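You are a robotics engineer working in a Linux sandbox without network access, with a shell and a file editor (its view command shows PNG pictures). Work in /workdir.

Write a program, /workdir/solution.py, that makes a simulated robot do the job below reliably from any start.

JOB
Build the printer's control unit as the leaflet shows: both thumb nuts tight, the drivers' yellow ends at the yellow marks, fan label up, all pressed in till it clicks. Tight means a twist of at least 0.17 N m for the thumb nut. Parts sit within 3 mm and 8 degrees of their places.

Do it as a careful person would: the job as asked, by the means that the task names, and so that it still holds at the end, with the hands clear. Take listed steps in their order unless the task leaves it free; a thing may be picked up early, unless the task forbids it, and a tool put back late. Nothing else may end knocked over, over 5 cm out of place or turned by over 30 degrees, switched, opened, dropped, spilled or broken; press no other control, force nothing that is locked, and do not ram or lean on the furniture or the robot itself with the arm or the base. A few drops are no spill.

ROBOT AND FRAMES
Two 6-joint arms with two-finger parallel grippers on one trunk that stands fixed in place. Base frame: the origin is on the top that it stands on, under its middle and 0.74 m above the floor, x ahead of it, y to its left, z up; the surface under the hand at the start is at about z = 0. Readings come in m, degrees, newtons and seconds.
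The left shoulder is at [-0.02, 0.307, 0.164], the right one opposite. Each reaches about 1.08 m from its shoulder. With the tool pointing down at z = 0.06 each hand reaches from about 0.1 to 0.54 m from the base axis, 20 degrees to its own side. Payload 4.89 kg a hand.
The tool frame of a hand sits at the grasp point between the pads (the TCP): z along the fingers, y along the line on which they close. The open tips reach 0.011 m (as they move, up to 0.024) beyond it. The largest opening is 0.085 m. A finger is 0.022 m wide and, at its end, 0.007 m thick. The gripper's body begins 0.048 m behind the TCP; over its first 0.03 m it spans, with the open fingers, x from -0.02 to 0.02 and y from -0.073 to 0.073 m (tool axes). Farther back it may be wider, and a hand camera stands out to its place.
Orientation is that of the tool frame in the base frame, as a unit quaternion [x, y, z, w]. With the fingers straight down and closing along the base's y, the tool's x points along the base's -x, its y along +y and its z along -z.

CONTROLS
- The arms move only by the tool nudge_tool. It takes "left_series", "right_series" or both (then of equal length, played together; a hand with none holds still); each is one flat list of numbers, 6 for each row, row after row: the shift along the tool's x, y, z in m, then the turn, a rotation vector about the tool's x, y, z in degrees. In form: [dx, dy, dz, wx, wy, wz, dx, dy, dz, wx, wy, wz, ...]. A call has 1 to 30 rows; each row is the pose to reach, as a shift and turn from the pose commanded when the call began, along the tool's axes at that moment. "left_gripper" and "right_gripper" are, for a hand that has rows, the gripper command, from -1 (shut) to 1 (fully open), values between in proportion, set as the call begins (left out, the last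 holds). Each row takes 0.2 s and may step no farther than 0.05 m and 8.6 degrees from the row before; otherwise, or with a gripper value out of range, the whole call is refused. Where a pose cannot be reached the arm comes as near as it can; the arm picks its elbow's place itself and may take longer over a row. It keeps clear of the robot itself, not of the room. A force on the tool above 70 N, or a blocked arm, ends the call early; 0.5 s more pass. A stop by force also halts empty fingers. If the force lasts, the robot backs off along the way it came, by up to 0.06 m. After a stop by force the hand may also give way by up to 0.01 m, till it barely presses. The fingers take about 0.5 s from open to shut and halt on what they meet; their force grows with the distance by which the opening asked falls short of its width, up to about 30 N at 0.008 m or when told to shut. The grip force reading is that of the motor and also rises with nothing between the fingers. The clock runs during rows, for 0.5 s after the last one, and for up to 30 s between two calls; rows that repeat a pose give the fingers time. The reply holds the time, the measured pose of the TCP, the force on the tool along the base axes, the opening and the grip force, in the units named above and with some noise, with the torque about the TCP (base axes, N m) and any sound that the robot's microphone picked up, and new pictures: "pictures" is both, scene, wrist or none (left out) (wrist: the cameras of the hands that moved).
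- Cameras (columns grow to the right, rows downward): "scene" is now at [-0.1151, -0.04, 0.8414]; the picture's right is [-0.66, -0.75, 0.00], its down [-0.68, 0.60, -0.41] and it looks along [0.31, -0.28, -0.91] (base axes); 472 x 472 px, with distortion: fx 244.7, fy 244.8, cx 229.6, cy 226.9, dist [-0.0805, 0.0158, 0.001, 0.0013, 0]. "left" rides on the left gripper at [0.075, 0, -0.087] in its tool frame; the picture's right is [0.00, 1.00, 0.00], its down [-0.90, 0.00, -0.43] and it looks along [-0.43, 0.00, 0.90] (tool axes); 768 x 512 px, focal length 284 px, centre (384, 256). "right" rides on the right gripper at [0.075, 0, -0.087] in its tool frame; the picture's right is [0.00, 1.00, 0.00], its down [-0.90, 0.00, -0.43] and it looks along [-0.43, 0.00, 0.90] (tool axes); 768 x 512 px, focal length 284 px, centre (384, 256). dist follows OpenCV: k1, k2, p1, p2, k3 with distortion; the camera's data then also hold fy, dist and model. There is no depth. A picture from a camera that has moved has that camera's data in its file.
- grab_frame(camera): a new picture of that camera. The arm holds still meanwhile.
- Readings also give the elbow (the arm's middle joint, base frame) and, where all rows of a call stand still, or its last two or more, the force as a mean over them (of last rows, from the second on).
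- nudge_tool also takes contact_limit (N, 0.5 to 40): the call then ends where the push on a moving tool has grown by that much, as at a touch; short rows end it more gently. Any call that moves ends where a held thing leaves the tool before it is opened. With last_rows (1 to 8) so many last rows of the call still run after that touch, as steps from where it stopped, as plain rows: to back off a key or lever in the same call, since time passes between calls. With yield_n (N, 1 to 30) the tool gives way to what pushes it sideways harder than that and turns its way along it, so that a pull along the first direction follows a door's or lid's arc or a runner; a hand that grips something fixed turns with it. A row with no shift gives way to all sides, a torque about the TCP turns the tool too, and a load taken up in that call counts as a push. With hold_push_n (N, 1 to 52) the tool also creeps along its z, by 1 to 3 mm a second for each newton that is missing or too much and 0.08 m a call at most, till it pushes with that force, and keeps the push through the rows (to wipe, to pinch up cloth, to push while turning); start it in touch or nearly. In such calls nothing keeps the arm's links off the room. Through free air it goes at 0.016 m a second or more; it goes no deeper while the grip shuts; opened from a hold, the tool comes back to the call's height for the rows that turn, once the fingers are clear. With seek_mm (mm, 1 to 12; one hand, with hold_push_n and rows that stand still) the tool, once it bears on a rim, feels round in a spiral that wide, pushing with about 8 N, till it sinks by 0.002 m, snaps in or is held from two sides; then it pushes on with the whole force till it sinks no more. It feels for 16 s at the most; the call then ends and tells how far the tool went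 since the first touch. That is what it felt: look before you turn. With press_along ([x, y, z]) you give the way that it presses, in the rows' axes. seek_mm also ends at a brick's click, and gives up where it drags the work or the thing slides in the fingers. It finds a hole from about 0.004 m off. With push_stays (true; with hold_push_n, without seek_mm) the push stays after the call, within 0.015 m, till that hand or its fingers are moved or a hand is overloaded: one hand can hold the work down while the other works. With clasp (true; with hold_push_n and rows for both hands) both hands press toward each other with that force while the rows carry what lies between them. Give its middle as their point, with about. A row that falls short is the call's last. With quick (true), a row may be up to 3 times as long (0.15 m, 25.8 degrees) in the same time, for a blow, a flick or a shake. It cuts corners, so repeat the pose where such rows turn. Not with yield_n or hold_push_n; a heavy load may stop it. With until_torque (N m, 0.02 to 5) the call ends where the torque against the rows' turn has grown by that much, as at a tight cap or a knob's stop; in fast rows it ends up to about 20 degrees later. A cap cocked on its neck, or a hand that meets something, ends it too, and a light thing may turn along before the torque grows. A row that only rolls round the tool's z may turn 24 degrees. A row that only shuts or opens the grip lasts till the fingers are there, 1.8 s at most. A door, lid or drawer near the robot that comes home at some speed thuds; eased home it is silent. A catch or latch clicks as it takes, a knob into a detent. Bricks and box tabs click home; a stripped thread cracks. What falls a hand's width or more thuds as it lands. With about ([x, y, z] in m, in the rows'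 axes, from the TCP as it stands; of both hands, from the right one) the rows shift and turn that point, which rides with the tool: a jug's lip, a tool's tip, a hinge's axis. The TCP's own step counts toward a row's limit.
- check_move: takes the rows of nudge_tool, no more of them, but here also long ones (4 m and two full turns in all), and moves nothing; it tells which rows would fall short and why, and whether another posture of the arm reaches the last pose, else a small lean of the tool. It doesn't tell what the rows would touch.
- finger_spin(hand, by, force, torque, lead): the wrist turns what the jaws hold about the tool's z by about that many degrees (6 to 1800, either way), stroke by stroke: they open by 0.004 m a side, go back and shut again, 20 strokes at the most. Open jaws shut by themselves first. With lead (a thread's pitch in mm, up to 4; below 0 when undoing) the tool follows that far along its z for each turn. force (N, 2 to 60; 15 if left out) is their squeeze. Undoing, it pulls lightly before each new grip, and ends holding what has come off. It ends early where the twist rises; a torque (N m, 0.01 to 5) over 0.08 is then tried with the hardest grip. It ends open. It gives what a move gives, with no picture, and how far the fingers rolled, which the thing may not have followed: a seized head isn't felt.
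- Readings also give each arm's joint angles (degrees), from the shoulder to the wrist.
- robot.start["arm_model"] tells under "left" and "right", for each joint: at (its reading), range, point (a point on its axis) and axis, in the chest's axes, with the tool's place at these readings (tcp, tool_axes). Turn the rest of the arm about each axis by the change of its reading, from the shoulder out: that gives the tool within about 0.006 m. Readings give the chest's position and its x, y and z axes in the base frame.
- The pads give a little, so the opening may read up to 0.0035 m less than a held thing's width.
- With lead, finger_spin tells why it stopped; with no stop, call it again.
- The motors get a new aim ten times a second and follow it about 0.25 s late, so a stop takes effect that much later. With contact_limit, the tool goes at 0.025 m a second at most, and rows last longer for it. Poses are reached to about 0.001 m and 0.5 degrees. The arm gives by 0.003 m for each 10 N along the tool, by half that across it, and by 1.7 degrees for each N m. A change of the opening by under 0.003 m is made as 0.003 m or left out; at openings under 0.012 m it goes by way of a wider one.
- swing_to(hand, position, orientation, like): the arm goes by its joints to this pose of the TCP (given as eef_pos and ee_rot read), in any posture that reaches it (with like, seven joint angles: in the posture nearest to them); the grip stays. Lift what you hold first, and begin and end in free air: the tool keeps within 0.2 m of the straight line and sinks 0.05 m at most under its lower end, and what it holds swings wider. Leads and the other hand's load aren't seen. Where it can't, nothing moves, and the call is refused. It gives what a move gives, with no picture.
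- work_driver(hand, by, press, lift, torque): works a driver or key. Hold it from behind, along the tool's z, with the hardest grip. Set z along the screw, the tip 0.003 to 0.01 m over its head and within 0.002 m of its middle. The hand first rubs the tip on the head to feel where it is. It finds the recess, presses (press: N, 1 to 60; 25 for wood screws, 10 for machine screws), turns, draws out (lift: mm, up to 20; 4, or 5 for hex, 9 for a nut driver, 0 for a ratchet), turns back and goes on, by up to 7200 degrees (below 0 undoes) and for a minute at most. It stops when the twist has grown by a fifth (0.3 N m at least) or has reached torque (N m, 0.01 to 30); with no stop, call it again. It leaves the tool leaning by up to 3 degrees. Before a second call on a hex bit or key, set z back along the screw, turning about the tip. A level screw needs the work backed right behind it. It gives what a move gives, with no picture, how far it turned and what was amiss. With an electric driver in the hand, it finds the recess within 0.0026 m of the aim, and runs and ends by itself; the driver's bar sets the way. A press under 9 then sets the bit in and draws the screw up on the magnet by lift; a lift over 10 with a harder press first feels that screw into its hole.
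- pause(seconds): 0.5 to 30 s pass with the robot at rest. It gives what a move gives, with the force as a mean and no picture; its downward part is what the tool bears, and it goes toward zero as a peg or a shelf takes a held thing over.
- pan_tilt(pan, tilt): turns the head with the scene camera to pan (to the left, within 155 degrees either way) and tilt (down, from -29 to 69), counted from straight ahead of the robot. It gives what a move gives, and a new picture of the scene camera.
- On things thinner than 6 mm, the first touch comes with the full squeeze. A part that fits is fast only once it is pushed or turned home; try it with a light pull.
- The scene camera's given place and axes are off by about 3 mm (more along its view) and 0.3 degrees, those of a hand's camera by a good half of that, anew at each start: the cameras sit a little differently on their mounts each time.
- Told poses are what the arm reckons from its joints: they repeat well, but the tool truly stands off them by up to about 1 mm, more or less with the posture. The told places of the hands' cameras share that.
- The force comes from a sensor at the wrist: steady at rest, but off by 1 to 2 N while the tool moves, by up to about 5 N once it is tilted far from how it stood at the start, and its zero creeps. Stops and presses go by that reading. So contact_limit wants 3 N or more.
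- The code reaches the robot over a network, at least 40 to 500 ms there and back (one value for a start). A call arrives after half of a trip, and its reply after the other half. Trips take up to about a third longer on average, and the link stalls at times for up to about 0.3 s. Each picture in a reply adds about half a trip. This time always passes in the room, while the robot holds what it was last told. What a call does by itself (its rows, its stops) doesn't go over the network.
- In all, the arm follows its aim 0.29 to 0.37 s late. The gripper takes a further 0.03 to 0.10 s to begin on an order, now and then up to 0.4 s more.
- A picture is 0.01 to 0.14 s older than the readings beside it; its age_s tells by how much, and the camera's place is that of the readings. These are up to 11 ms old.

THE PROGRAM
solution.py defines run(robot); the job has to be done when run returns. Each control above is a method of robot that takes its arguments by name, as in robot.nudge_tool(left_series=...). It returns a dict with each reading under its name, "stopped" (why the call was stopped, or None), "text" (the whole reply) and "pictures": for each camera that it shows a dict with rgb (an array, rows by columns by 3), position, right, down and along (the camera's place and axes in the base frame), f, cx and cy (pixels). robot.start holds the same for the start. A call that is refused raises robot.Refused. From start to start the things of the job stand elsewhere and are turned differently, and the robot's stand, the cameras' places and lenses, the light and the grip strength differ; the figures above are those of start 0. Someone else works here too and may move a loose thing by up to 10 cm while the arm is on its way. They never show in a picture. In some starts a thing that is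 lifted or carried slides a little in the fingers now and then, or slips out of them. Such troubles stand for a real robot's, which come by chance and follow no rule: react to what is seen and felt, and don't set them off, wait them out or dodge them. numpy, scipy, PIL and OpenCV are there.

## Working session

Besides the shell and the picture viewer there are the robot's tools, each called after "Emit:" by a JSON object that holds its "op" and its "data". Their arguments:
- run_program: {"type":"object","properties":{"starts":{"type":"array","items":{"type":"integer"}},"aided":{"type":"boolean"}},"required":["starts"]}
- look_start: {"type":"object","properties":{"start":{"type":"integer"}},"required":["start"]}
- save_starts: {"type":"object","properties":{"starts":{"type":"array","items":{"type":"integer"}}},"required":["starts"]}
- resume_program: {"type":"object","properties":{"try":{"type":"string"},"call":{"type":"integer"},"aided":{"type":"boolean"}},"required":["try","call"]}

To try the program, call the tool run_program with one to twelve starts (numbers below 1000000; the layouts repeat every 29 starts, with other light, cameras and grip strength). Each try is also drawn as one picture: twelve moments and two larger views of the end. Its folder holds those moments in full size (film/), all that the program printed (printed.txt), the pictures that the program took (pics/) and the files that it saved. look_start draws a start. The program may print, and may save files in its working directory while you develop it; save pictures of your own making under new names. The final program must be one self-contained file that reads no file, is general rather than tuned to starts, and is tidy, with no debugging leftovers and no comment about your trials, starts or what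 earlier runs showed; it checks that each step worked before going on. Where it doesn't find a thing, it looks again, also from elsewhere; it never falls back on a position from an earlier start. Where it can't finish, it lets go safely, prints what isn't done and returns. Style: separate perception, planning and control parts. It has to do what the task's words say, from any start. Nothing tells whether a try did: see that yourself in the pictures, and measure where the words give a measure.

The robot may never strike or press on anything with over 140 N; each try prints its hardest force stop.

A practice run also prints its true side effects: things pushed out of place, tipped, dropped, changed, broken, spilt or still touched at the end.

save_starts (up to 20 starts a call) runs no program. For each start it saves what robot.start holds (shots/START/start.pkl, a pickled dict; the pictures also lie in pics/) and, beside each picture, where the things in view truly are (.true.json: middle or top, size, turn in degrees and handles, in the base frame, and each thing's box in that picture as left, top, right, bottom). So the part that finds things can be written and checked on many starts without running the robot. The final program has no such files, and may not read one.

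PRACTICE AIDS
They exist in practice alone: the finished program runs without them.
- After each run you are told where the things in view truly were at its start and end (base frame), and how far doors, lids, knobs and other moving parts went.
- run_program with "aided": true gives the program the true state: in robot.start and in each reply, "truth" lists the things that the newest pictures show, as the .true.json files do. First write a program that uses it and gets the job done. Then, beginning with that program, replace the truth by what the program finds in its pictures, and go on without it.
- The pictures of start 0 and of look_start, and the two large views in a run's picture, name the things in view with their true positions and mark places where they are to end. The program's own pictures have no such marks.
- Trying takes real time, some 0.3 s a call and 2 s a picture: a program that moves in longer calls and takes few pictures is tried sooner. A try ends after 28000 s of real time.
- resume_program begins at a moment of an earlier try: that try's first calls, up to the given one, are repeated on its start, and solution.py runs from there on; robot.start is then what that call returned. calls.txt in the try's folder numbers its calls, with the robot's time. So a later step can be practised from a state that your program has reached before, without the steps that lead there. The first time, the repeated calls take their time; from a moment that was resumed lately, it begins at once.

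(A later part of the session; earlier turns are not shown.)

```bash
cd /workdir; cat src/38_survey.py src/40_scene.py
```

```text
# =============================================================================
# Perception: a map of the table and of the parts on it
# =============================================================================

MAP_LOW, MAP_CELL, MAP_SHAPE = np.array([-0.3, -1.2]), 4 * MM, (290, 480)
MAP_POINTS = MAP_LOW + (np.moveaxis(np.indices(MAP_SHAPE), 0, -1) + 0.5) * MAP_CELL
WORK_LOW, WORK_HIGH = np.array([-0.02, -1.0]), np.array([0.72, 0.5])
LEVELS = np.array([0, 7, 14, 22, 32, 45, 60, 80, 100, 130, 160, 200, 240, 280]) * MM
OVERHANG, WALL_HEIGHT = 3, 1.0


def inside_work_area(points, margin=0.0):
    return np.all((points[..., :2] > WORK_LOW + margin) & (points[..., :2] < WORK_HIGH - margin), -1)


def unsurveyed_heights():
    """Heights to keep above before anything is seen: low things, then leaflets, then the wall."""
    return np.float32(np.interp(MAP_POINTS[..., 0], (0.48, 0.66, 0.685, 0.69), (0.07, 0.27, 0.27, WALL_HEIGHT)))


def onto_map(picture, image, z):
    """An image of a picture's size, as it falls on the map at height z; zero outside the view."""
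    cells = np.array([[0, MAP_CELL, MAP_POINTS[0, 0, 0]], [MAP_CELL, 0, MAP_POINTS[0, 0, 1]], [0, 0, z], [0, 0, 1]])
    local = inverse(picture.eye)[:3] @ cells
    lens = np.array([[picture.focal, 0, picture.centre[0]], [0, picture.focal, picture.centre[1]], [0, 0, 1]])
    warped = cv2.warpPerspective(image, lens @ local, MAP_SHAPE[::-1], flags=cv2.INTER_NEAREST | cv2.WARP_INVERSE_MAP)
    depth = local[2, 0] * np.arange(MAP_SHAPE[1]) + local[2, 1] * np.arange(MAP_SHAPE[0])[:, None] + local[2, 2]
    return warped * (depth > 0.02)


def at_all_levels(picture, mask):
    return np.array([onto_map(picture, np.uint8(mask), z) for z in LEVELS]) > 0


def footprint(shape, frame, margin):
    cells = (apply(frame, shape.vertices)[:, :2] - MAP_POINTS[0, 0]) / MAP_CELL
    mask = cv2.fillConvexPoly(np.zeros(MAP_SHAPE, np.uint8), cv2.convexHull(np.int32(cells[:, ::-1] * 16)), 1, shift=4)
    return cv2.dilate(mask, disc(round(margin / MAP_CELL))) > 0


class Survey:
    """What pictures from several sides tell: space in front of bare table is free."""

    def __init__(self, colourings):
        self.colourings = colourings
        self.free = np.zeros((len(LEVELS), *MAP_SHAPE), bool)
        self.seen = np.zeros(MAP_SHAPE, bool)
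        for colouring in colourings:
            self.carve(colouring)
        depths, bare = MAP_POINTS[:, 0, 0], self.free[0, :, inside_work_area(MAP_POINTS).any(0)].sum(0)
        ended = (depths > 0.68) & (bare <= 0.6 * np.interp(0.66, depths, bare))
        self.wall = depths[ended].min(initial=0.76)

    def carve(self, colouring):
        self.free |= at_all_levels(colouring.picture, colouring.bare())
        self.seen |= onto_map(colouring.picture, np.uint8(colouring.picture.usable), 0) > 0

    def explain(self, things):
        """Take known things off the map, with the space that only they hide."""
        hidden, other = np.zeros_like(self.free), np.zeros_like(self.free)
        for colouring in self.colourings:
            picture = colouring.picture
            covered = np.zeros_like(picture.usable)
            for thing in things:
                if picture.shows(apply(thing.frame, thing.kind.shape.vertices)).any():
                    covered |= picture.covered_by(thing.kind.shape, thing.frame, 5)
            hidden |= at_all_levels(picture, covered)
            other |= at_all_levels(picture, picture.usable & ~covered)
        self.free |= hidden & ~other
        for thing in things:
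            self.free |= footprint(thing.kind.shape, thing.frame, 8 * MM)

    def is_taken(self, point, radius):
        return np.any(~self.free[1] & (np.linalg.norm(MAP_POINTS - point[:2], axis=2) < radius))

    def heights(self):
        """How high unknown things may stand."""
        taken = ~self.free
        taken[:OVERHANG] = np.logical_or.accumulate(taken[OVERHANG - 1::-1], 0)[::-1]
        heights = np.append(LEVELS, LEVELS[-1])[np.logical_and.accumulate(taken, 0).sum(0)]
        heights = np.where(self.seen, heights, np.minimum(heights, unsurveyed_heights()))
        heights = np.where(MAP_POINTS[..., 0] < 0.45, np.minimum(heights, 0.1), heights)
        heights[MAP_POINTS[..., 0] < WORK_LOW[0]] = 0
        heights = cv2.morphologyEx(np.float32(heights), cv2.MORPH_OPEN, np.ones((3, 3)))
        heights = np.maximum(heights, cv2.morphologyEx(heights * (heights > 0.11), cv2.MORPH_CLOSE, disc(8)))
        heights[MAP_POINTS[..., 0] > self.wall] = WALL_HEIGHT
        return heights

    def hints(self, kind):
        """The middles of the heaps that have a part's size, those with most of its colour first."""
        shares, views = np.zeros(MAP_SHAPE), np.full(MAP_SHAPE, 0.01)
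        for colouring in self.colourings:
            shares += onto_map(colouring.picture, np.float32(colouring.evidence(kind.colour) > 0), LEVELS[1])
            views += onto_map(colouring.picture, np.float32(colouring.picture.usable), LEVELS[1])
        taken = np.uint8(~self.free[:OVERHANG].all(0) & self.seen & inside_work_area(MAP_POINTS))
        sizes, found = np.sort(kind.shape.high - kind.shape.low), []
        for neck in (2, 4, 6):
            labels, _ = ndimage.label(ndimage.binary_opening(taken, np.ones((neck, neck))))
            for cells in ndimage.value_indices(labels, ignore_value=0).values():
                centre, sides, _ = cv2.minAreaRect(np.float32(MAP_POINTS[cells]))
                share = np.mean(shares[cells] / views[cells])
                if (0.5 * sizes[2] < max(sides) + MAP_CELL < 1.15 * sizes[2] + 30 * MM and share > 0.03
                        and min(sides) < 1.15 * sizes[1] + 25 * MM
                        and all(np.linalg.norm(centre - place[:2]) > 0.4 * sizes[2] for _, place in found)):
                    found.append((share, np.append(centre, 0)))
        return [place for _, place in sorted(found, key=lambda entry: -entry[0])]

    def views(self, kind, place):
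        """The pictures that show a place best."""
        around = place + 0.7 * kind.shape.radius * np.vstack([np.eye(3)[:2], -np.eye(3)[:2], np.zeros(3)])
        worth = [colouring.picture.shows(around).mean() ** 2 / np.linalg.norm(colouring.picture.eye[:3, 3] - place)
                 for colouring in self.colourings]
        return [self.colourings[i] for i in np.argsort(worth)[::-1][:3] if worth[i] > 0.4 * max(worth)]

    def sightings(self, kind, count):
        reach = np.clip(0.3 * kind.shape.radius, 7 * MM, 25 * MM)
        return [search(kind, self.views(kind, place), place, reach, 2)
                for place in self.hints(kind)[:count] if self.views(kind, place)]


class Thing:
    def __init__(self, kind, frame):
        self.kind, self.frame = kind, frame

    @property
    def centre(self):
        return apply(self.frame, self.kind.shape.centre)


def is_convincing(sighting):
    return sighting.likeness > (0.4 if sighting.kind.is_large else 0.55) and sighting.agreement > 0 and sighting.worth > 1.6


class Scene:
    """What is known of the table: the unit as far as it is built, loose parts and other things."""

    def __init__(self):
        self.survey, self.clutter = None, unsurveyed_heights()
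        self.unit, self.done, self.loose, self.guesses = None, [], [], {}

    def remap(self, pictures):
        """Start anew from pictures of the whole table; tells whether the chassis is in them."""
        self.survey, self.loose, self.guesses = Survey([Colouring(picture) for picture in pictures]), [], {}
        self.unit = None
        for kind in (unit_kind(self.done), BOARD, BRIDGE):
            best = next(iter(self.candidates(kind)), None)
            if best and best.worth > 1.9 - 0.3 * (self.unit is None):
                self.guesses[kind].remove(best)
                self.add(Thing(kind, best.frame))
        self.clutter = self.survey.heights()
        return self.unit is not None

    def candidates(self, kind):
        """Sightings from afar that haven't been looked at closely yet, the best first."""
        if kind not in self.guesses:
            wanted = kind not in KIT or sum(step.kind is kind for step in self.done) < KIT.count(kind)
            self.guesses[kind] = sorted(self.survey.sightings(kind, 10) if wanted else [], key=lambda s: -s.worth)
        return [guess for guess in self.guesses[kind] if guess.worth > 1.1
                and self.survey.is_taken(apply(guess.frame, kind.shape.centre), kind.shape.radius / 2)]

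    def add(self, thing):
        if thing.kind in KIT:
            self.loose.append(thing)
        else:
            self.unit = thing
        self.survey.explain([thing])
        self.clutter = self.survey.heights()

    def learn(self, picture):
        colouring = Colouring(picture)
        self.survey.carve(colouring)
        self.clutter = self.survey.heights()
        return colouring

    def seat(self, step):
        return self.unit.frame @ BOARD_ON_CHASSIS @ step.seat

    def tick_off(self, step):
        self.done.append(step)
        self.unit.kind = unit_kind(self.done)

    def terrain(self, without=None):
        things = self.loose + [self.unit] * (self.unit is not None)
        return Terrain(self.clutter, [thing for thing in things if thing is not without])

    def refit_unit(self, picture):
        """Fit the unit from where it was last seen; tells whether it is still about there."""
        frame, likeness = fit_pose(self.unit.kind.marks, [picture], self.unit.frame, ON_SUPPORT, (4, 2, 1), 5)
        if likeness > 0.42:
            self.unit.frame = frame
        return likeness > 0.42


def fit_in_hand(kind, picture, tool, guess):
    """How a part sits in the tool frame; it can only slide and turn between the pads."""
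    twists = freedoms(tool[:3, :3], (1.5, 0.3, 1.5), (0.5, 3, 0.5))
    frame, likeness = fit_pose(kind.marks, [picture], tool @ guess, twists, (4, 2, 1) if kind.is_large else (2, 1))
    return inverse(tool) @ frame, likeness
```

```bash
cd /workdir; cat src/50_planning.py
```

```text
# =============================================================================
# Planning: free space, grasps, transfers and routes
# =============================================================================

class Terrain:
    """How high the things on the table stand, as maps that are grown by various radii."""
    FINE = MAP_CELL / 4

    def __init__(self, clutter, things):
        drawn = np.zeros(np.multiply(clutter.shape, 4), np.float32)
        tops = []
        for thing in things:
            for piece in thing.kind.shape.pieces:
                corners = apply(thing.frame, [(x, y, z) for z in (piece.z0, piece.z1) for x, y in piece.outline])
                tops.append((corners[:, 2].max(), (corners[:, :2] - MAP_LOW) / self.FINE - 0.5))
        for top, cells in sorted(tops, key=lambda entry: entry[0]):
            cv2.fillConvexPoly(drawn, cv2.convexHull(np.int32(cells[:, ::-1] * 16)), float(top), shift=4)
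        fine = np.maximum(drawn, cv2.resize(clutter, drawn.shape[::-1], interpolation=cv2.INTER_NEAREST))
        self.coarse = cv2.dilate(fine, np.ones((4, 4)), anchor=(0, 0))[::4, ::4].copy()
        self.maps = {'pads': (fine, self.FINE), 'body': (cv2.dilate(fine, np.ones((11, 11))), self.FINE),
                     'travel': (np.maximum(cv2.dilate(self.coarse, disc(5)), 40 * MM), MAP_CELL),
                     'links': (cv2.dilate(self.coarse, disc(15)), MAP_CELL)}

    def room(self, points, layer):
        """How far the lowest of these points is above a map."""
        heights, cell = self.maps[layer]
        cells = np.clip((points[:, :2] - MAP_LOW) / cell, 0, np.subtract(heights.shape, 1)).astype(int)
        return float(np.min(points[:, 2] - heights[cells[:, 0], cells[:, 1]]))

    def room_at_work(self, tool, gap):
        pads, body = gripper_points(round(gap / MM))
        return min(self.room(apply(tool, pads), 'pads') - 0.3 * MM, self.room(apply(tool, body), 'body') - 2.5 * MM)

    def room_in_travel(self, tool, points):
        return self.room(apply(tool, points), 'travel') - 15 * MM

    def lifted(self, tool, points):
        """The pose, raised if these points of the tool are too low for travel."""
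        return shifted(tool, UP * max(-self.room_in_travel(tool, points), 0))

    def room_for_links(self, spheres):
        links = np.vstack(spheres[1:3])
        return self.room(links[:, :3] - UP * links[:, 3:], 'links')

    def free_spots(self, radius, near, count):
        """Places with bare table all round, spread out and the nearest to a point first."""
        room = ndimage.distance_transform_edt(self.coarse < 1 * MM) * MAP_CELL
        cells = np.argwhere(room > radius)
        points = MAP_LOW + (cells + 0.5) * MAP_CELL
        cost = np.linalg.norm(points - near, axis=1) - 4 * np.minimum(room[tuple(cells.T)], radius + 0.05)
        cost[~inside_work_area(points, 0.05)] = np.inf
        spots = []
        while len(spots) < count and len(cost) and np.isfinite(cost.min()):
            spots.append(points[np.argmin(cost)])
            cost[np.linalg.norm(points - spots[-1], axis=1) < 0.07] = np.inf
        return spots


SIDE_WALL = 0.615
CAMERA_POST = np.array([(-0.09, 0, z, 0.085) for z in np.arange(0, 0.9, 0.06)] + [(0, 0, 0, 0.06), (0.05, 0, 0, 0.055)])


def sphere_room(a, b):
    return np.min(np.linalg.norm(a[:, None, :3] - b[:, :3], axis=2) - a[:, 3:] - b[:, 3])


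def clear_of_robot(spheres, other_arm):
    """Whether an arm keeps clear of itself, the camera post, the other arm and the side wall."""
    (trunk, _, wrist, hand), arm = spheres, np.vstack(spheres)
    return (np.max(arm[:, 1] + arm[:, 3]) < SIDE_WALL and sphere_room(trunk, np.vstack([wrist, hand])) > 0
            and sphere_room(arm, CAMERA_POST) > 0 and sphere_room(arm, other_arm) > 0.02)


Grasp = namedtuple('Grasp', 'frame width area')
SIDE_ROOM, RELEASE_ROOM, HOVER = 4 * MM, 2.5 * MM, 40 * MM


def pad_position(kind, handle, approach, floors):
    """Fingertip positions, the best first, at which a pad covers much of a handle, keeps above
    the floors (up, level) and misses the rest of the part; with the area covered."""
    axis, plane = handle.axis, [1 - handle.axis, 2]
    basis = np.array([approach[plane], (-approach[2], approach[plane[0]])])

    def grid(low, high, steps):
        return np.stack(np.meshgrid(*np.linspace(low, high, steps).T), -1).reshape(-1, 2)

    def covered(points, margin):
        along, across = np.moveaxis(np.float32(points @ basis.T) - np.float32(tips @ basis.T)[:, None], -1, 0)
        along, across = along - margin, np.abs(across) - PAD_WIDTH / 2 - margin
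        return (along < 0) & (across < 0) & (along + across < -0.6 * PAD_CORNER)

    low, high = handle.low[plane], handle.high[plane]
    tips = grid(low - 10 * MM, high + 10 * MM, 56)
    for up, level in floors:
        tips = tips[tips @ up[plane] + np.min(pad_outline(0) @ basis @ up[plane]) > level]
    for piece in kind.shape.pieces:
        a, b = np.append(piece.outline.min(0), piece.z0), np.append(piece.outline.max(0), piece.z1)
        if any(a[axis] < end and b[axis] > start for start, end in (
                (handle.low[axis] - 15 * MM, handle.low[axis] - 0.3 * MM),
                (handle.high[axis] + 0.3 * MM, handle.high[axis] + 15 * MM))):
            tips = tips[~covered(grid(a[plane], b[plane], 9), 1 * MM).any(1)]
    if not len(tips):
        return []
    area = covered(grid(low + (high - low) / 24, high - (high - low) / 24, 12), 0).mean(1) * np.prod(high - low)
    depth, offset = basis @ (tips - (low + high) / 2).T
    ample = min(np.prod(high - low), 3.5e-4)
    order = np.argsort(-1.2 * np.minimum(area / ample, 1) + 8 * depth + 12 * np.abs(offset))
    return [(tips[i], area[i]) for i in order[:150:3] if area[i] > min(30 * MM ** 2, 0.2 * ample)]


def pierces(shape, points):
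    """Whether any of the points lies in or next to one of a shape's pieces."""
    low = np.array([(*piece.outline.min(0), piece.z0) for piece in shape.pieces]) - 2 * MM
    high = np.array([(*piece.outline.max(0), piece.z1) for piece in shape.pieces]) + 2 * MM
    near = points[np.all((points > low.min(0)) & (points < high.max(0)), 1)][:, None]
    return bool(np.any(np.all((near > low) & (near < high), 2)))


@functools.cache
def grasps_between(kind, source, target):
    """Grasps that suit a part on two floors, each given as (up in the part's frame, level)."""
    floors = [(np.array(up), level) for up, level in (source, target)]
    found = []
    for handle in kind.handles:
        closing = np.eye(3)[handle.axis]
        first, second = (up for up, _ in floors)
        swing = np.arctan2(np.cross(first, second) @ closing, first @ second)
        if max(abs(first @ closing), abs(second @ closing)) > 0.05 or abs(swing) > 130 * DEG:
            continue
        tilts = (np.array([0, 20, -20, 35, -35]) * DEG if abs(swing) < 10 * DEG
                 else swing - np.sign(swing) * np.array([28, 35, 42, 49, 56]) * DEG)
        width = handle.high[handle.axis] - handle.low[handle.axis]
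        body = gripper_points(round((width + 2 * SIDE_ROOM) / MM))[1]
        for tilt in tilts:
            approach = -turn(handle.axis, tilt) @ first
            positions = pad_position(kind, handle, approach, floors)
            for flip in (1, -1):
                for position, area in positions:
                    tip = (handle.low + handle.high) / 2
                    tip[[1 - handle.axis, 2]] = position
                    frame = pose(tip - approach * fingertip_reach(width), axes_from(approach, flip * closing))
                    points = apply(frame, body)
                    if all(np.min(points @ up) > level + 2 * MM for up, level in floors) and not pierces(kind.shape, points):
                        found.append(Grasp(frame, width, area))
                        break
    return found


def table_floor(kind, frame):
    """The floor that the table makes under a part, raised by a little room for the fingers."""
    up = np.round(frame[2, :3], 2)
    up = unit(max(((rest @ twin)[2, :3] for rest in kind.rests for twin in kind.twins), key=up.dot))
    thickness = np.ptp(kind.shape.vertices @ up)
    return tuple(np.round(up, 4)), round(np.min(kind.shape.vertices @ up) + min(0.14 * thickness, 1.5 * MM), 5)


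def lean_of(tool):
    return np.arccos(np.clip(-tool[2, 2], -1, 1))


Transfer = namedtuple('Transfer', 'arm grasp target final short cost')


class TransferPlanner:
    """Finds the next pick and place that brings a part nearer to its seat. A part that can't go
    there at once is set down in between, turned or stood up, or where the other arm reaches it."""
    HEADINGS = np.arange(12) * 30 * DEG

    def __init__(self, arms, terrain, kind, seat):
        self.arms, self.terrain, self.kind, self.seat = arms, terrain, kind, seat
        self.known = {}

    def room(self, arm, tool, gap):
        """The room under an arm that works at this pose; -inf where it can't get there from above."""
        key = arm.name, tool.round(5).tobytes(), gap
            self.known[key] = -np.inf
            low, high = (arm.chain.solve(shifted(tool, UP * lift), 6 * DEG) for lift in (0, 2 * HOVER))
            if low is not None and high is not None and np.abs(high - low).max() < 45 * DEG:
                room, spheres = self.terrain.room_at_work(tool, gap), arm.chain.spheres(low)
                if (room > -self.kind.travel and self.terrain.room_for_links(spheres) > 0
                        and all(clear_of_robot(s, arm.other.parked) for s in (spheres, arm.chain.spheres(high)))):
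                    self.known[key] = room

    def picks(self, source, floor):
        for grasp in grasps_between(self.kind, table_floor(self.kind, source), floor):
            for arm in self.arms:
                if self.room(arm, source @ grasp.frame, grasp.width + 2 * SIDE_ROOM) >= 0:
                    yield arm, grasp

    def strain(self, grasp, *places):
        """A cost for small contact areas and for leaning."""
        return 25 * MM ** 2 / grasp.area + 0.4 * max(lean_of(place @ grasp.frame) for place in places)

    def into_seat(self, source):
        found = []
        for arm, grasp in self.picks(source, ((0, 0, 1), self.kind.floor)):
            for twin in self.kind.twins:
                target = self.seat @ twin
                short = max(-self.room(arm, target @ grasp.frame, grasp.width + 2 * RELEASE_ROOM), 0)
                if self.kind is NUT and lean_of(target @ grasp.frame) > 2 * DEG:
                    continue
                if short <= (self.kind.travel - 3.5 * MM if self.kind in PRESSED_KINDS else 0):
                    cost = self.strain(grasp, source, target) + lean_of(target @ grasp.frame) + 0.3 * (short > 0)
                    found.append(Transfer(arm, grasp, target, True, short, cost))
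        return sorted(found, key=lambda transfer: transfer.cost)

    def via_table(self, source, spots, stops):
        """Transfers to the table from which the seat takes at most `stops` more set-downs."""
        options = []
        for rest in self.kind.firm_rests:
            for twin in self.kind.twins[:4]:
                for arm, grasp in self.picks(source, table_floor(self.kind, rest @ twin)):
                    options.append((self.strain(grasp, source, rest @ twin), arm, grasp, rest @ twin))
        options.sort(key=lambda option: option[0])
        for spot in spots:
            found = []
            for cost, arm, grasp, rest in options:
                for heading in self.HEADINGS:
                    target = flat_pose(*spot, 0, heading) @ rest
                    if self.room(arm, target @ grasp.frame, grasp.width + 2 * SIDE_ROOM) >= 0:
                        onward = self.cost_to_go(target, spots, stops)
                        turning = 0.1 * angle_between(source, target)
                        found.append(Transfer(arm, grasp, target, False, 0, cost + onward + turning))
            yield from sorted((t for t in found if np.isfinite(t.cost)), key=lambda transfer: transfer.cost)[:3]

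    def cost_to_go(self, source, spots, stops):
        key = source.round(4).tobytes(), stops
            nearby = sorted(spots, key=lambda spot: np.linalg.norm(spot - source[:2, 3]))[:1]
            onward = self.via_table(source, nearby, stops - 1) if stops else iter(self.into_seat(source))
            self.known[key] = getattr(next(onward, None), 'cost', np.inf)

    def transfers(self, source):
        """Next transfers, those with the fewest set-downs first."""
        yield from self.into_seat(source)
        between = (2 * source[:2, 3] + self.seat[:2, 3]) / 3
        spots = self.terrain.free_spots(self.kind.shape.radius + 15 * MM, between, 10)
        for stops in (0, 1):
            yield from self.via_table(source, spots, stops)


PRESSED_KINDS = DRIVER, RADIO, RELAY, TERMINAL, RED_FUSE, BLUE_FUSE


def upper_envelope(values):
    """The lowest concave sequence that is nowhere under the values."""
    out = np.array(values, float)
    for i, j in itertools.combinations(range(len(out)), 2):
        out[i:j + 1] = np.maximum(out[i:j + 1], np.linspace(values[i], values[j], j - i + 1))
    return out


def plan_route(chain, start, goal, terrain, points, other_arm):
    """Tool poses from over the start to over the goal, straight or round the arm's base, and
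    lifted where they have to be; or None. The points stand for the hand and what it holds."""
    def sweep(first, last, straight):
        count = int(np.max(np.abs(last - first) * (3, 3, 3, 2, 2, 1)) / (9 * DEG)) + 2
        tools = [chain.tool(q) for q in np.linspace(first, last, count)]
        line = np.linspace(tools[0][:3, 3], tools[-1][:3, 3], count)
        return [pose(position, tool[:3, :3]) for position, tool in zip(line, tools)] if straight else tools

    def lift_for(tool):
        q = chain.solve(tool)
        links = terrain.room_for_links(chain.spheres(q)) - 10 * MM if q is not None else 0
        return max(-terrain.room_in_travel(tool, points), -links, 0)

    def lifted(tools):
        lifts = upper_envelope([lift_for(tool) for tool in tools])
        tools = [shifted(tool, UP * lift) for tool, lift in zip(tools, lifts)]
        joints = [chain.solve(tool) for tool in tools]
        if any(q is None for q in joints) or np.abs(np.diff(joints, axis=0)).max() > 30 * DEG:
            return None
        return tools if all(clear_of_robot(chain.spheres(q), other_arm) for q in joints[1:-1]) else None

    first, last = (chain.solve(shifted(tool, UP * lift_for(tool))) for tool in (start, goal))
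    if first is None or last is None:
        return None
    middle = (first + last) / 2
    detours = [np.array([heading, lift * DEG, elbow * DEG, (lift + elbow) * DEG, 90 * DEG, middle[5]])
               for lift, elbow in ((-5, 115), (-15, 110), (5, 95), (-5, 85)) for heading in (middle[0], 0)]
    routes = itertools.chain(
        (sweep(first, last, straight) for straight in (True, False)),
        (sweep(first, detour, straight) + sweep(detour, last, straight)[1:]
         for detour in detours for straight in (True, False)))
    return next(filter(None, map(lifted, routes)), None)


def hand_points(gap, load=None):
    points = np.vstack(gripper_points(round(gap / MM)))[::3]
    return points if load is None else np.vstack([points, load])


def hand_pose(position, heading, tilt=0.0):
    """The fingers pointing down; at heading 0 the camera is on the robot's side."""
    return pose(position, turn(2, heading) @ np.diag([-1.0, 1, -1]) @ turn(1, tilt))


SURVEY_VIEWS = [(name, hand_pose((x, y, 0.3), heading * DEG, tilt * DEG)) for name, x, y, heading, tilt in (
    ('left', 0.5, 0.0, 0, 0), ('left', 0.2, 0.0, 0, 0), ('left', 0.3, 0.1, -90, 20), ('left', 0.5, 0.2, 45, 20),
    ('right', 0.4, -0.2, 45, 20), ('right', 0.4, -0.5, -45, 20), ('right', 0.4, -0.7, -45, 20),
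    ('right', 0.5, -0.8, 45, 20), ('right', 0.3, -0.9, -90, 20))]


def views_of(point, reach, arms, terrain, avoid=None):
    """(arm, tool) from which a camera sees a point from about this far above, the handiest first.
    With `avoid`, the camera keeps away from that position."""
    options = []
    for arm, heading, tilt, slant in itertools.product(arms, np.arange(12) * 30 * DEG, (0, 25, -25), (12, 28)):
        tool = hand_pose((0, 0, 0), heading, tilt * DEG)
        ray = tool[:3, :3] @ turn(1, -slant * DEG)[:, 2]
        tool = shifted(tool, point - reach * ray - apply(tool, arm.camera.mount[:3, 3]))
        q = arm.chain.solve(tool, 8 * DEG)
        if q is not None and (avoid is None or np.linalg.norm(point - reach * ray - avoid) > 0.4 * reach):
            lift = max(-terrain.room_in_travel(tool, hand_points(FULL_GAP)), 0)
            cost = 2 * np.arccos(-ray[2]) + 0.01 * abs(tilt) + 25 * lift + 0.3 * np.abs(q - arm.joints).max()
            options.append((cost + 0.5 * (not arm.other.is_parked()), arm, shifted(tool, UP * lift)))
    for _, arm, tool in sorted(options, key=lambda option: option[0]):
        q = arm.chain.solve(tool, 8 * DEG)
        if q is not None and terrain.room_for_links(arm.chain.spheres(q)) > 0:
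            if clear_of_robot(arm.chain.spheres(q), arm.other.parked):
                yield arm, tool
```

```bash
cd /workdir; cat src/60_control.py src/70_skills.py dev/guard.py dev/dbg.py dev/x6.py dev/build.sh
```

```text
# =============================================================================
# Control: moving the arms and reading their sensors
# =============================================================================

class Trouble(Exception):
    """A step didn't go as planned."""


def between(a, b, share):
    rotation = Rotation.from_rotvec(share * Rotation.from_matrix(a[:3, :3].T @ b[:3, :3]).as_rotvec())
    return pose(a[:3, 3] + share * (b[:3, 3] - a[:3, 3]), a[:3, :3] @ rotation.as_matrix())


def paced(path, stride, swing, eased=False):
    """Poses along a path (without its first one) that lie at most a stride and a swing apart."""
    marks = np.cumsum([0] + [max(distance(a, b) / stride, angle_between(a, b) / swing) + 1e-9
                             for a, b in zip(path, path[1:])])
    count = int(marks[-1] * (1.34 if eased else 1)) + 1
    shares = np.arange(1, count + 1) / count
    if eased:
        shares = np.interp(shares, (0, 0.25, 0.75, 1), (0, 1 / 6, 5 / 6, 1))
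    places = np.interp(shares * marks[-1], marks, np.arange(len(path)))
    firsts = np.minimum(places.astype(int), len(path) - 2)
    return [between(path[i], path[i + 1], place - i) for i, place in zip(firsts, places)]


class Arm:
    """One arm with its gripper and hand camera."""
    PARKED = {'left': (-8, -25, 115, 90, 90, 0), 'right': (-95, -12, 105, 93, 90, -40)}

    def __init__(self, robot, name):
        self.robot, self.name, self.other = robot, name, None
        self.chain = Chain(name, robot.start)
        self.park_joints = np.array(self.PARKED[name]) * DEG
        self.parked = np.vstack(self.chain.spheres(self.park_joints))
        self.read(robot.start)
        self.aim, self.heard = self.tool, []
        self.camera = HandCamera(Picture.from_reply(robot.start['pictures'][name]), self.tool, self.gap)

    def read(self, reply):
        rotation = Rotation.from_quat(reply[self.name + '_ee_rot']).as_matrix()
        self.tool = pose(reply[self.name + '_eef_pos'], rotation)
        self.joints = np.delete(reply[self.name + '_joint angles'], 2) * DEG
        self.gap = reply[self.name + '_finger_gap']
        self.force = np.array(reply[self.name + '_ft_force'])
        self.reply = reply

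    def call(self, control, **arguments):
        try:
            self.read(getattr(self.robot, control)(**arguments))
        except self.robot.Refused as refusal:
            raise Trouble(f'{control} was refused: {refusal}') from refusal
        self.heard.append(self.reply['text'])

    def spheres(self):
        return np.vstack(self.chain.spheres(self.joints))

    def is_parked(self):
        return np.abs(self.joints - self.park_joints).max() < 5 * DEG

    def follow(self, tools, gap=None, look=False, **options):
        """Send the tool through these poses; tells whether it went through all of them."""
        if gap is not None:
            options[self.name + '_gripper'] = float(np.clip(2 * gap / FULL_GAP - 1, -1, 1))
        while tools:
            moves = [inverse(self.aim) @ tool for tool in tools[:30]]
            moves = list(itertools.takewhile(lambda move: angle_between(move, np.eye(4)) < 160 * DEG, moves))
            rows = [(*move[:3, 3], *Rotation.from_matrix(move[:3, :3]).as_rotvec(degrees=True)) for move in moves]
            goal, tools = tools[len(moves) - 1], tools[len(moves):]
            if look and not tools:
                options['pictures'] = 'wrist'
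            self.call('nudge_tool', **{self.name + '_series': np.ravel(rows).tolist()}, **options)
            arrived = distance(goal, self.tool) < 2 * MM and angle_between(goal, self.tool) < 1 * DEG
            self.aim = between(goal, self.tool, 0.5) if arrived and not self.reply['stopped'] else self.tool
            if self.reply['stopped'] or distance(goal, self.tool) > 15 * MM:
                return False
        return True

    def line(self, goal, stride=20 * MM, **options):
        return self.follow(paced([self.aim, goal], stride, 5 * DEG) + [goal], **options)

    def fly(self, legs, **options):
        """Go quickly along several paths in turn, with a short halt at the end of each."""
        tools = []
        for leg in legs:
            if len(leg) > 2 or distance(*leg) > 1 * MM or angle_between(*leg) > 1 * DEG:
                tools += paced(leg, 70 * MM, 16 * DEG, eased=True) + leg[-1:]
        goal = legs[-1][-1]
        if not self.follow(tools + [goal], quick=True, **options) or angle_between(goal, self.tool) > 4 * DEG:
            raise Trouble(f'the {self.name} arm did not get there ({self.reply["stopped"]})')

    def reach(self, goal, look=False):
        """Go over a nearby goal and then gently down to it."""
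        drop = self.aim[2, 3] - goal[2, 3]
        self.line(shifted(goal, UP * drop)) if distance(shifted(goal, UP * drop), self.aim) > 3 * MM else None
        if not self.line(goal, stride=8 * MM, contact_limit=8, look=look):
            raise Trouble(f'the {self.name} hand met something ({self.reply["stopped"]})')

    def rise(self, height):
        self.line(shifted(self.aim, UP * height), stride=10 * MM)

    def grip(self, gap, **options):
        self.follow([self.aim], gap=gap, **options)

    def push(self, force, seek=0):
        """Press straight down; with seek (m), feel round for the hole first."""
        options = {'seek_mm': seek / MM} if seek else {}
        self.follow([self.aim] * 8, hold_push_n=force, press_along=(-self.aim[2, :3]).tolist(), **options)
        self.aim = self.tool

    def picture(self):
        """The newest picture of the hand camera; it is taken now unless the last move brought one."""
        if self.name not in self.reply['pictures']:
            self.call('grab_frame', camera=self.name)
        spheres = np.vstack([*self.chain.spheres(self.joints)[:3], self.other.spheres()])
        picture = Picture.from_reply(self.reply['pictures'][self.name])
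        return self.camera.corrected(picture, self.tool, self.gap, spheres + (0, 0, 0, 6 * MM))

    def travel(self, goal, terrain, load=None, gap=None, look=False):
        """Rise, cross over and come down at the goal. The load is points in the tool frame."""
        if not self.other.is_parked():
            self.other.cross(self.other.chain.tool(self.other.park_joints), terrain)
        self.cross(goal, terrain, load, gap, look)

    def can_travel(self, goal, terrain):
        return plan_route(self.chain, self.aim, goal, terrain, hand_points(FULL_GAP), self.other.parked) is not None

    def cross(self, goal, terrain, load=None, gap=None, look=False):
        points = hand_points(self.gap, load if gap is None else hand_points(gap))
        route = plan_route(self.chain, self.aim, goal, terrain, points, self.other.spheres())
        if route is None:
            raise Trouble(f'no way for the {self.name} arm')
        legs = [[self.aim, route[0]], route, [route[-1], goal]]
        if gap is not None and gap > self.gap + 3 * MM and distance(self.aim, route[0]) > 2 * MM:
            self.fly(legs[:1])
            legs = legs[1:]
        self.fly(legs, gap=gap, look=look)


# =============================================================================
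# Control: looking, picking, placing and fastening
# =============================================================================

def nearest_twin(kind, frame, other):
    return min((frame @ twin for twin in kind.twins), key=lambda twin: angle_between(twin, other))


class Hold:
    """A part in a hand; `frame` is its pose in the tool frame."""

    def __init__(self, arm, kind, frame, width):
        self.arm, self.kind, self.frame, self.width = arm, kind, frame, width

    def points(self):
        return apply(self.frame, edge_points(self.kind.shape, 12 * MM))

    def tool_for(self, place):
        return place @ inverse(self.frame)

    def place(self):
        return self.arm.tool @ self.frame

    def check(self):
        if not -4.5 * MM < self.arm.gap - self.width < 3 * MM or self.arm.gap < 1 * MM:
            raise Trouble(f'the {self.kind.name} is not in the fingers as it should be')

    def look(self):
        """Measure how the part sits in the fingers; returns the picture without it."""
        self.check()
        picture = self.arm.picture()
        frame, likeness = fit_in_hand(self.kind, picture, self.arm.tool, self.frame)
        if likeness > 0.45:
            self.frame = frame
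        return picture.without(self.kind.shape, self.place())

    def carry(self, place, terrain):
        """Bring the part over a place and take a picture there."""
        over = terrain.lifted(self.tool_for(place), hand_points(self.arm.gap, self.points()))
        self.arm.travel(over, terrain, load=self.points(), look=True)


class Cell:
    """Both arms at the table, with what is known of it."""
    SURVEY_OFFSETS = np.array([(0, 0, 0), (-35, 45, 0), (-15, -45, -20), (-55, 0, 20)]) * MM

    def __init__(self, robot):
        self.arms = left, right = Arm(robot, 'left'), Arm(robot, 'right')
        left.other, right.other = right, left
        self.scene, self.surveys = Scene(), 0

    def survey(self):
        """Look the whole table over, each time from other places."""
        offset = self.SURVEY_OFFSETS[self.surveys % len(self.SURVEY_OFFSETS)]
        self.surveys += 1
        terrain, pictures = self.scene.terrain(), []
        for name, tool in SURVEY_VIEWS:
            arm = next(arm for arm in self.arms if arm.name == name)
            view = terrain.lifted(shifted(tool, offset), hand_points(FULL_GAP))
            if arm.can_travel(view, terrain):
                arm.travel(view, terrain, gap=FULL_GAP, look=True)
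                pictures.append(arm.picture())
        if not self.scene.remap(pictures):
            raise Trouble('the chassis is not in sight')

    def look_at(self, point, reach, avoid=None):
        terrain = self.scene.terrain()
        for arm, tool in itertools.islice(views_of(point, reach, self.arms, terrain, avoid), 12):
            if arm.can_travel(tool, terrain):
                arm.travel(tool, terrain, gap=FULL_GAP, look=True)
                return arm.picture()
        raise Trouble('no camera gets a view')

    def examine(self, kind, guess):
        """Look closely at what may be a part, from a second side if in doubt; its pose or None."""
        centre, colourings = apply(guess, kind.shape.centre), []
        for _ in range(2):
            avoid = colourings[0].picture.eye[:3, 3] if colourings else None
            colourings.append(self.scene.learn(self.look_at(centre, 0.14 + 0.55 * kind.shape.radius, avoid)))
            sighting = search(kind, colourings, centre * (1, 1, 0), 12 * MM)
            if is_convincing(sighting) or sighting.worth < 1:
                break
        return sighting.frame if is_convincing(sighting) else None

    def look_at_unit(self):
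        """Fit the unit in a picture that shows the whole board."""
        picture = self.look_at(apply(self.scene.unit.frame @ BOARD_ON_CHASSIS, (0, 0, 0)), 0.2)
        if not self.scene.refit_unit(picture):
            raise Trouble('the chassis is not where it was')
        return picture

    def pick(self, thing, arm, grasp):
        """Take a part after a last look; None if it lies otherwise than was planned for."""
        kind, terrain, wide = thing.kind, self.scene.terrain(), min(grasp.width + 45 * MM, FULL_GAP)
        view = terrain.lifted(thing.frame @ grasp.frame @ pose((0, 0, -40 * MM)), hand_points(wide))
        arm.travel(view, terrain, gap=wide, look=True)
        sighting = search(kind, [self.scene.learn(arm.picture())], thing.centre * (1, 1, 0), 8 * MM)
        if not is_convincing(sighting):
            raise Trouble(f'the {kind.name} is not where it was')
        planned, thing.frame = thing.frame, nearest_twin(kind, sighting.frame, thing.frame)
        if kind is NUT and thing.frame[2, 2] > 0.99:
            thing.frame[:3, :3] = planned[:3, :3]
        if distance(planned, thing.frame) > 5 * MM or angle_between(planned, thing.frame) > 8 * DEG:
            return None
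        tool, gap = thing.frame @ grasp.frame, grasp.width + 2 * SIDE_ROOM
        arm.travel(terrain.lifted(tool, hand_points(wide)), terrain, gap=gap)
        arm.reach(tool)
        arm.grip(0)
        hold = Hold(arm, kind, inverse(arm.tool) @ thing.frame, grasp.width)
        hold.check()
        self.scene.loose.remove(thing)
        arm.rise(25 * MM)
        hold.check()
        return hold

    def set_down(self, hold, place):
        arm = hold.arm
        hold.carry(place, self.scene.terrain())
        self.scene.learn(hold.look())
        arm.reach(hold.tool_for(shifted(place, UP * 1.5 * MM)))
        arm.line(hold.tool_for(shifted(place, -UP * 1.5 * MM)), stride=0.5 * MM, contact_limit=3)
        arm.grip(hold.width + 2 * SIDE_ROOM)
        arm.rise(25 * MM)
        self.scene.loose.append(Thing(hold.kind, place))

    def line_up(self, hold, step, twin):
        """Bring a part to just over its seat by what the hand camera sees of both."""
        scene = self.scene
        hold.carry(scene.seat(step) @ twin, scene.terrain())
        for height in (8 * MM, 2 * MM):
            if not scene.refit_unit(hold.look()):
                raise Trouble('the chassis is not where it was')
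            goal = hold.tool_for(shifted(scene.seat(step) @ twin, UP * (step.kind.travel + height)))
            hold.arm.reach(goal, look=height > 5 * MM)

    def height_over_seat(self, hold, step):
        return hold.place()[2, 3] - self.scene.seat(step)[2, 3]


import time, pickle, sys, traceback
class Guard:
    def __init__(s,r,calls,wall):
        s.r=r; s.left=calls; s.t0=time.time(); s.wall=wall; s.start=r.start; s.Refused=r.Refused; s.n=0; s.truth=r.start.get('truth'); s.clock=0
        s.f=open('calls.log','w')
    def __getattr__(s,n):
        def f(**k):
            s.left-=1; s.n+=1
            if s.left<0 or time.time()-s.t0>s.wall: raise SystemError('guard')
            t=time.time(); o=getattr(s.r,n)(**k); s.clock=o.get('clock',s.clock)
            if o.get('truth'): s.truth=o['truth']
            kk={a:(f'{len(b)//6} rows '+str(np.round(b[-6:],4).tolist()) if a.endswith('series') else b) for a,b in k.items()}
            s.f.write(f'#{s.n} {n} {kk} wall {time.time()-t:.1f} total {time.time()-s.t0:.0f}\n'+'\n'.join('    '+l for l in o['text'].split('\n') if 'joint' not in l and 'elbow' not in l and 'chest' not in l and 'head pan' not in l)+'\n'); s.f.flush()
            return o
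        return f
LOG=open('log.txt','w')
def log(*a):
    print(*a,file=LOG); LOG.flush()
np.set_printoptions(precision=4,suppress=True,linewidth=170)
def pack(p): return ((p.rgb*255+.5).astype(np.uint8),p.eye,p.focal,p.centre,p.usable)
# development wrappers: tiles of fits and a log of what was decided
TILES=[]
def _u8(x): return (np.clip(x,0,1)*255).astype(np.uint8)
def tile(p,shape,frame,size=200,text='',margin=1.4):
    l,t,r,b=p.window(shape,frame,2,clip=False); h=min(int(max(r-l,b-t)*margin/2)+2,384); cu,cv=np.clip(((l+r)//2,(t+b)//2),0,(768,512))
    w=(cu-h,cv-h,cu+h,cv+h); f=max(1,int(np.ceil(size/(2*h))))
    M=np.array([[f,0,-w[0]*f+(f-1)/2],[0,f,-w[1]*f+(f-1)/2]],float)
    im=cv2.warpAffine(_u8(p.rgb**0.7),M,(2*h*f,2*h*f),flags=cv2.INTER_CUBIC)
    sh,_=p.draw(shape,frame,w,f); e=(sh!=np.roll(sh,1,0))|(sh!=np.roll(sh,1,1))
    im[e]=(im[e]*0.5+np.array([255,0,255])*0.5).astype(np.uint8)
    im=cv2.resize(im,(size,size),interpolation=cv2.INTER_AREA)
    cv2.putText(im,text,(2,11),0,0.38,(255,255,0),1); return im
def keep(name,im):
    TILES.append(1); cv2.imwrite(f'T{G.n:04d}_{len(TILES):03d}_{name}.jpg',im[...,::-1],[cv2.IMWRITE_JPEG_QUALITY,93])
def rel(a,b):
    d=inverse(a)@b; return f'{np.round(d[:3,3]*1e3,1)} {np.round(Rotation.from_matrix(d[:3,:3]).as_rotvec(degrees=True),1)}'
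def note(*a): log(f'[{G.n} {G.clock:.0f}s]',*a)
_search=search
def search(kind,colourings,place,reach,count=4):
    s=_search(kind,colourings,place,reach,count)
    if count!=2:
        t=f'{kind.name[:6]} L{s.likeness:.2f} A{s.agreement:.2f} B{s.bareness:.2f}'
        note('search',t,np.round(apply(s.frame,kind.shape.centre),4),np.round(s.frame[2,:3],2),round(yaw_of(s.frame)/DEG))
        keep('see',tile(colourings[-1].picture,kind.shape,s.frame,200,f'{G.n} '+t))
    return s
_fih=fit_in_hand
def fit_in_hand(kind,picture,tool,guess,*a):
    f,l=_fih(kind,picture,tool,guess,*a); note('inhand',kind.name,round(l,2),rel(np.eye(4),pose(f[:3,3]-guess[:3,3],f[:3,:3]@guess[:3,:3].T)))
    keep('hand',tile(picture,kind.shape,tool@f,200,f'{G.n} {l:.2f}')); return f,l
_ru=Scene.refit_unit
def refit_unit(self,picture):
    before=self.unit.frame; t=time.time(); ok=_ru(self,picture)
    l=Overlay(picture,self.unit.kind.marks,self.unit.frame).likeness()
    note('unit',ok,round(l,2),rel(before@BOARD_ON_CHASSIS,self.unit.frame@BOARD_ON_CHASSIS),'z',round(self.unit.frame[2,3]*1e3,1),f'{time.time()-t:.1f}s')
    keep('unit',tile(picture,self.unit.kind.marks,self.unit.frame,600,f'{G.n} {l:.2f}',1.0)); return ok
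Scene.refit_unit=refit_unit
def guard(robot,calls,wall):
    global G
    G=Guard(robot,calls,wall); return G
def truths(name): return [(t['centre'],t.get('turn'),{k:v for k,v in t.items() if k not in('name','centre','size','box','turn','handles')}) for t in G.truth if name in t['name']]
def fetch(cell,step):
    sc=cell.scene; kind=step.kind
    for attempt in range(5):
        things=[t for t in sc.loose if t.kind is kind]
        if things: thing=things[-1]
        else:
            for g in sc.candidates(kind)[:4]:
                sc.guesses[kind]=[x for x in sc.guesses[kind] if x is not g]
                f=cell.examine(kind,g.frame)
                if f is not None: thing=Thing(kind,f); sc.add(thing); break
            else: raise Trouble('not found')
        t=time.time(); tr=next(TransferPlanner(cell.arms,sc.terrain(thing),kind,sc.seat(step)).transfers(thing.frame),None)
        if tr is None: raise Trouble('no plan')
        note('plan',kind.name,tr.arm.name,tr.final,'short',round(tr.short*1e3,1),'lean',round(lean_of(thing.frame@tr.grasp.frame)/DEG),round(lean_of(tr.target@tr.grasp.frame)/DEG),'w',round(tr.grasp.width*1e3,1),'area',round(tr.grasp.area*1e6),f'{time.time()-t:.1f}s')
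        hold=cell.pick(thing,tr.arm,tr.grasp)
        if hold is None: continue
        note('gap',hold.arm.gap,'force',hold.arm.force)
        if tr.final: return hold,tr,inverse(sc.seat(step))@tr.target
        cell.set_down(hold,tr.target)
    raise Trouble('too many')
def run(robot):
    robot=guard(robot,200,900)
    cell=Cell(robot); sc=cell.scene
    try:
        cell.survey(); cell.look_at_unit()
        for step in LEAFLET[:5]:
            hold,tr,twin=fetch(cell,step); arm=hold.arm
            twin=nearest_twin(step.kind,np.eye(4),twin)
            cell.line_up(hold,step,twin)
            def st(tag): note(tag,rel(sc.seat(step)@twin,hold.place()),'F',arm.force,arm.reply['stopped'],arm.gap)
            st('lined')
            arm.line(hold.tool_for(shifted(sc.seat(step)@twin,UP*(tr.short-0.001))),stride=2*MM,contact_limit=6); st('down')
            if step.kind is NUT:
                arm.call('finger_spin',hand=arm.name,by=720,lead=1.0,torque=0.25); st('spin'); note(arm.reply['text'][:300]); arm.aim=arm.tool
                arm.call('finger_spin',hand=arm.name,by=1800,lead=1.0,torque=0.25); st('spin'); note(arm.reply['text'][:300]); arm.aim=arm.tool
            else:
                arm.push(8 if step.kind is BOARD else 20); st('push'); note(arm.reply['text'][:300])
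            arm.grip(hold.width+2*RELEASE_ROOM); arm.rise(0.03)
            sc.tick_off(step)
            pic=cell.look_at_unit()
            f,l=fit_pose(step.kind.shape,[pic],sc.seat(step),freedoms(np.eye(3),(0.1,0.1,4),(0.1,0.1,0.1)),(2,1)); note('seated',round(l,2),rel(sc.seat(step),f))
            note(truths({'board':'board','thumb nut':'nut','driver':'driver'}[step.kind.name]))
    except Trouble as e:
        note('TROUBLE',e); log(traceback.format_exc())
#!/bin/bash
# usage: build.sh [dev script]
cd /workdir
if [ -z "$1" ]; then cat src/*.py > solution.py; else cat src/*.py dev/guard.py dev/dbg.py "$1" > solution.py; fi
python -c "import ast;ast.parse(open('/workdir/solution.py').read())"; wc -l solution.py
```

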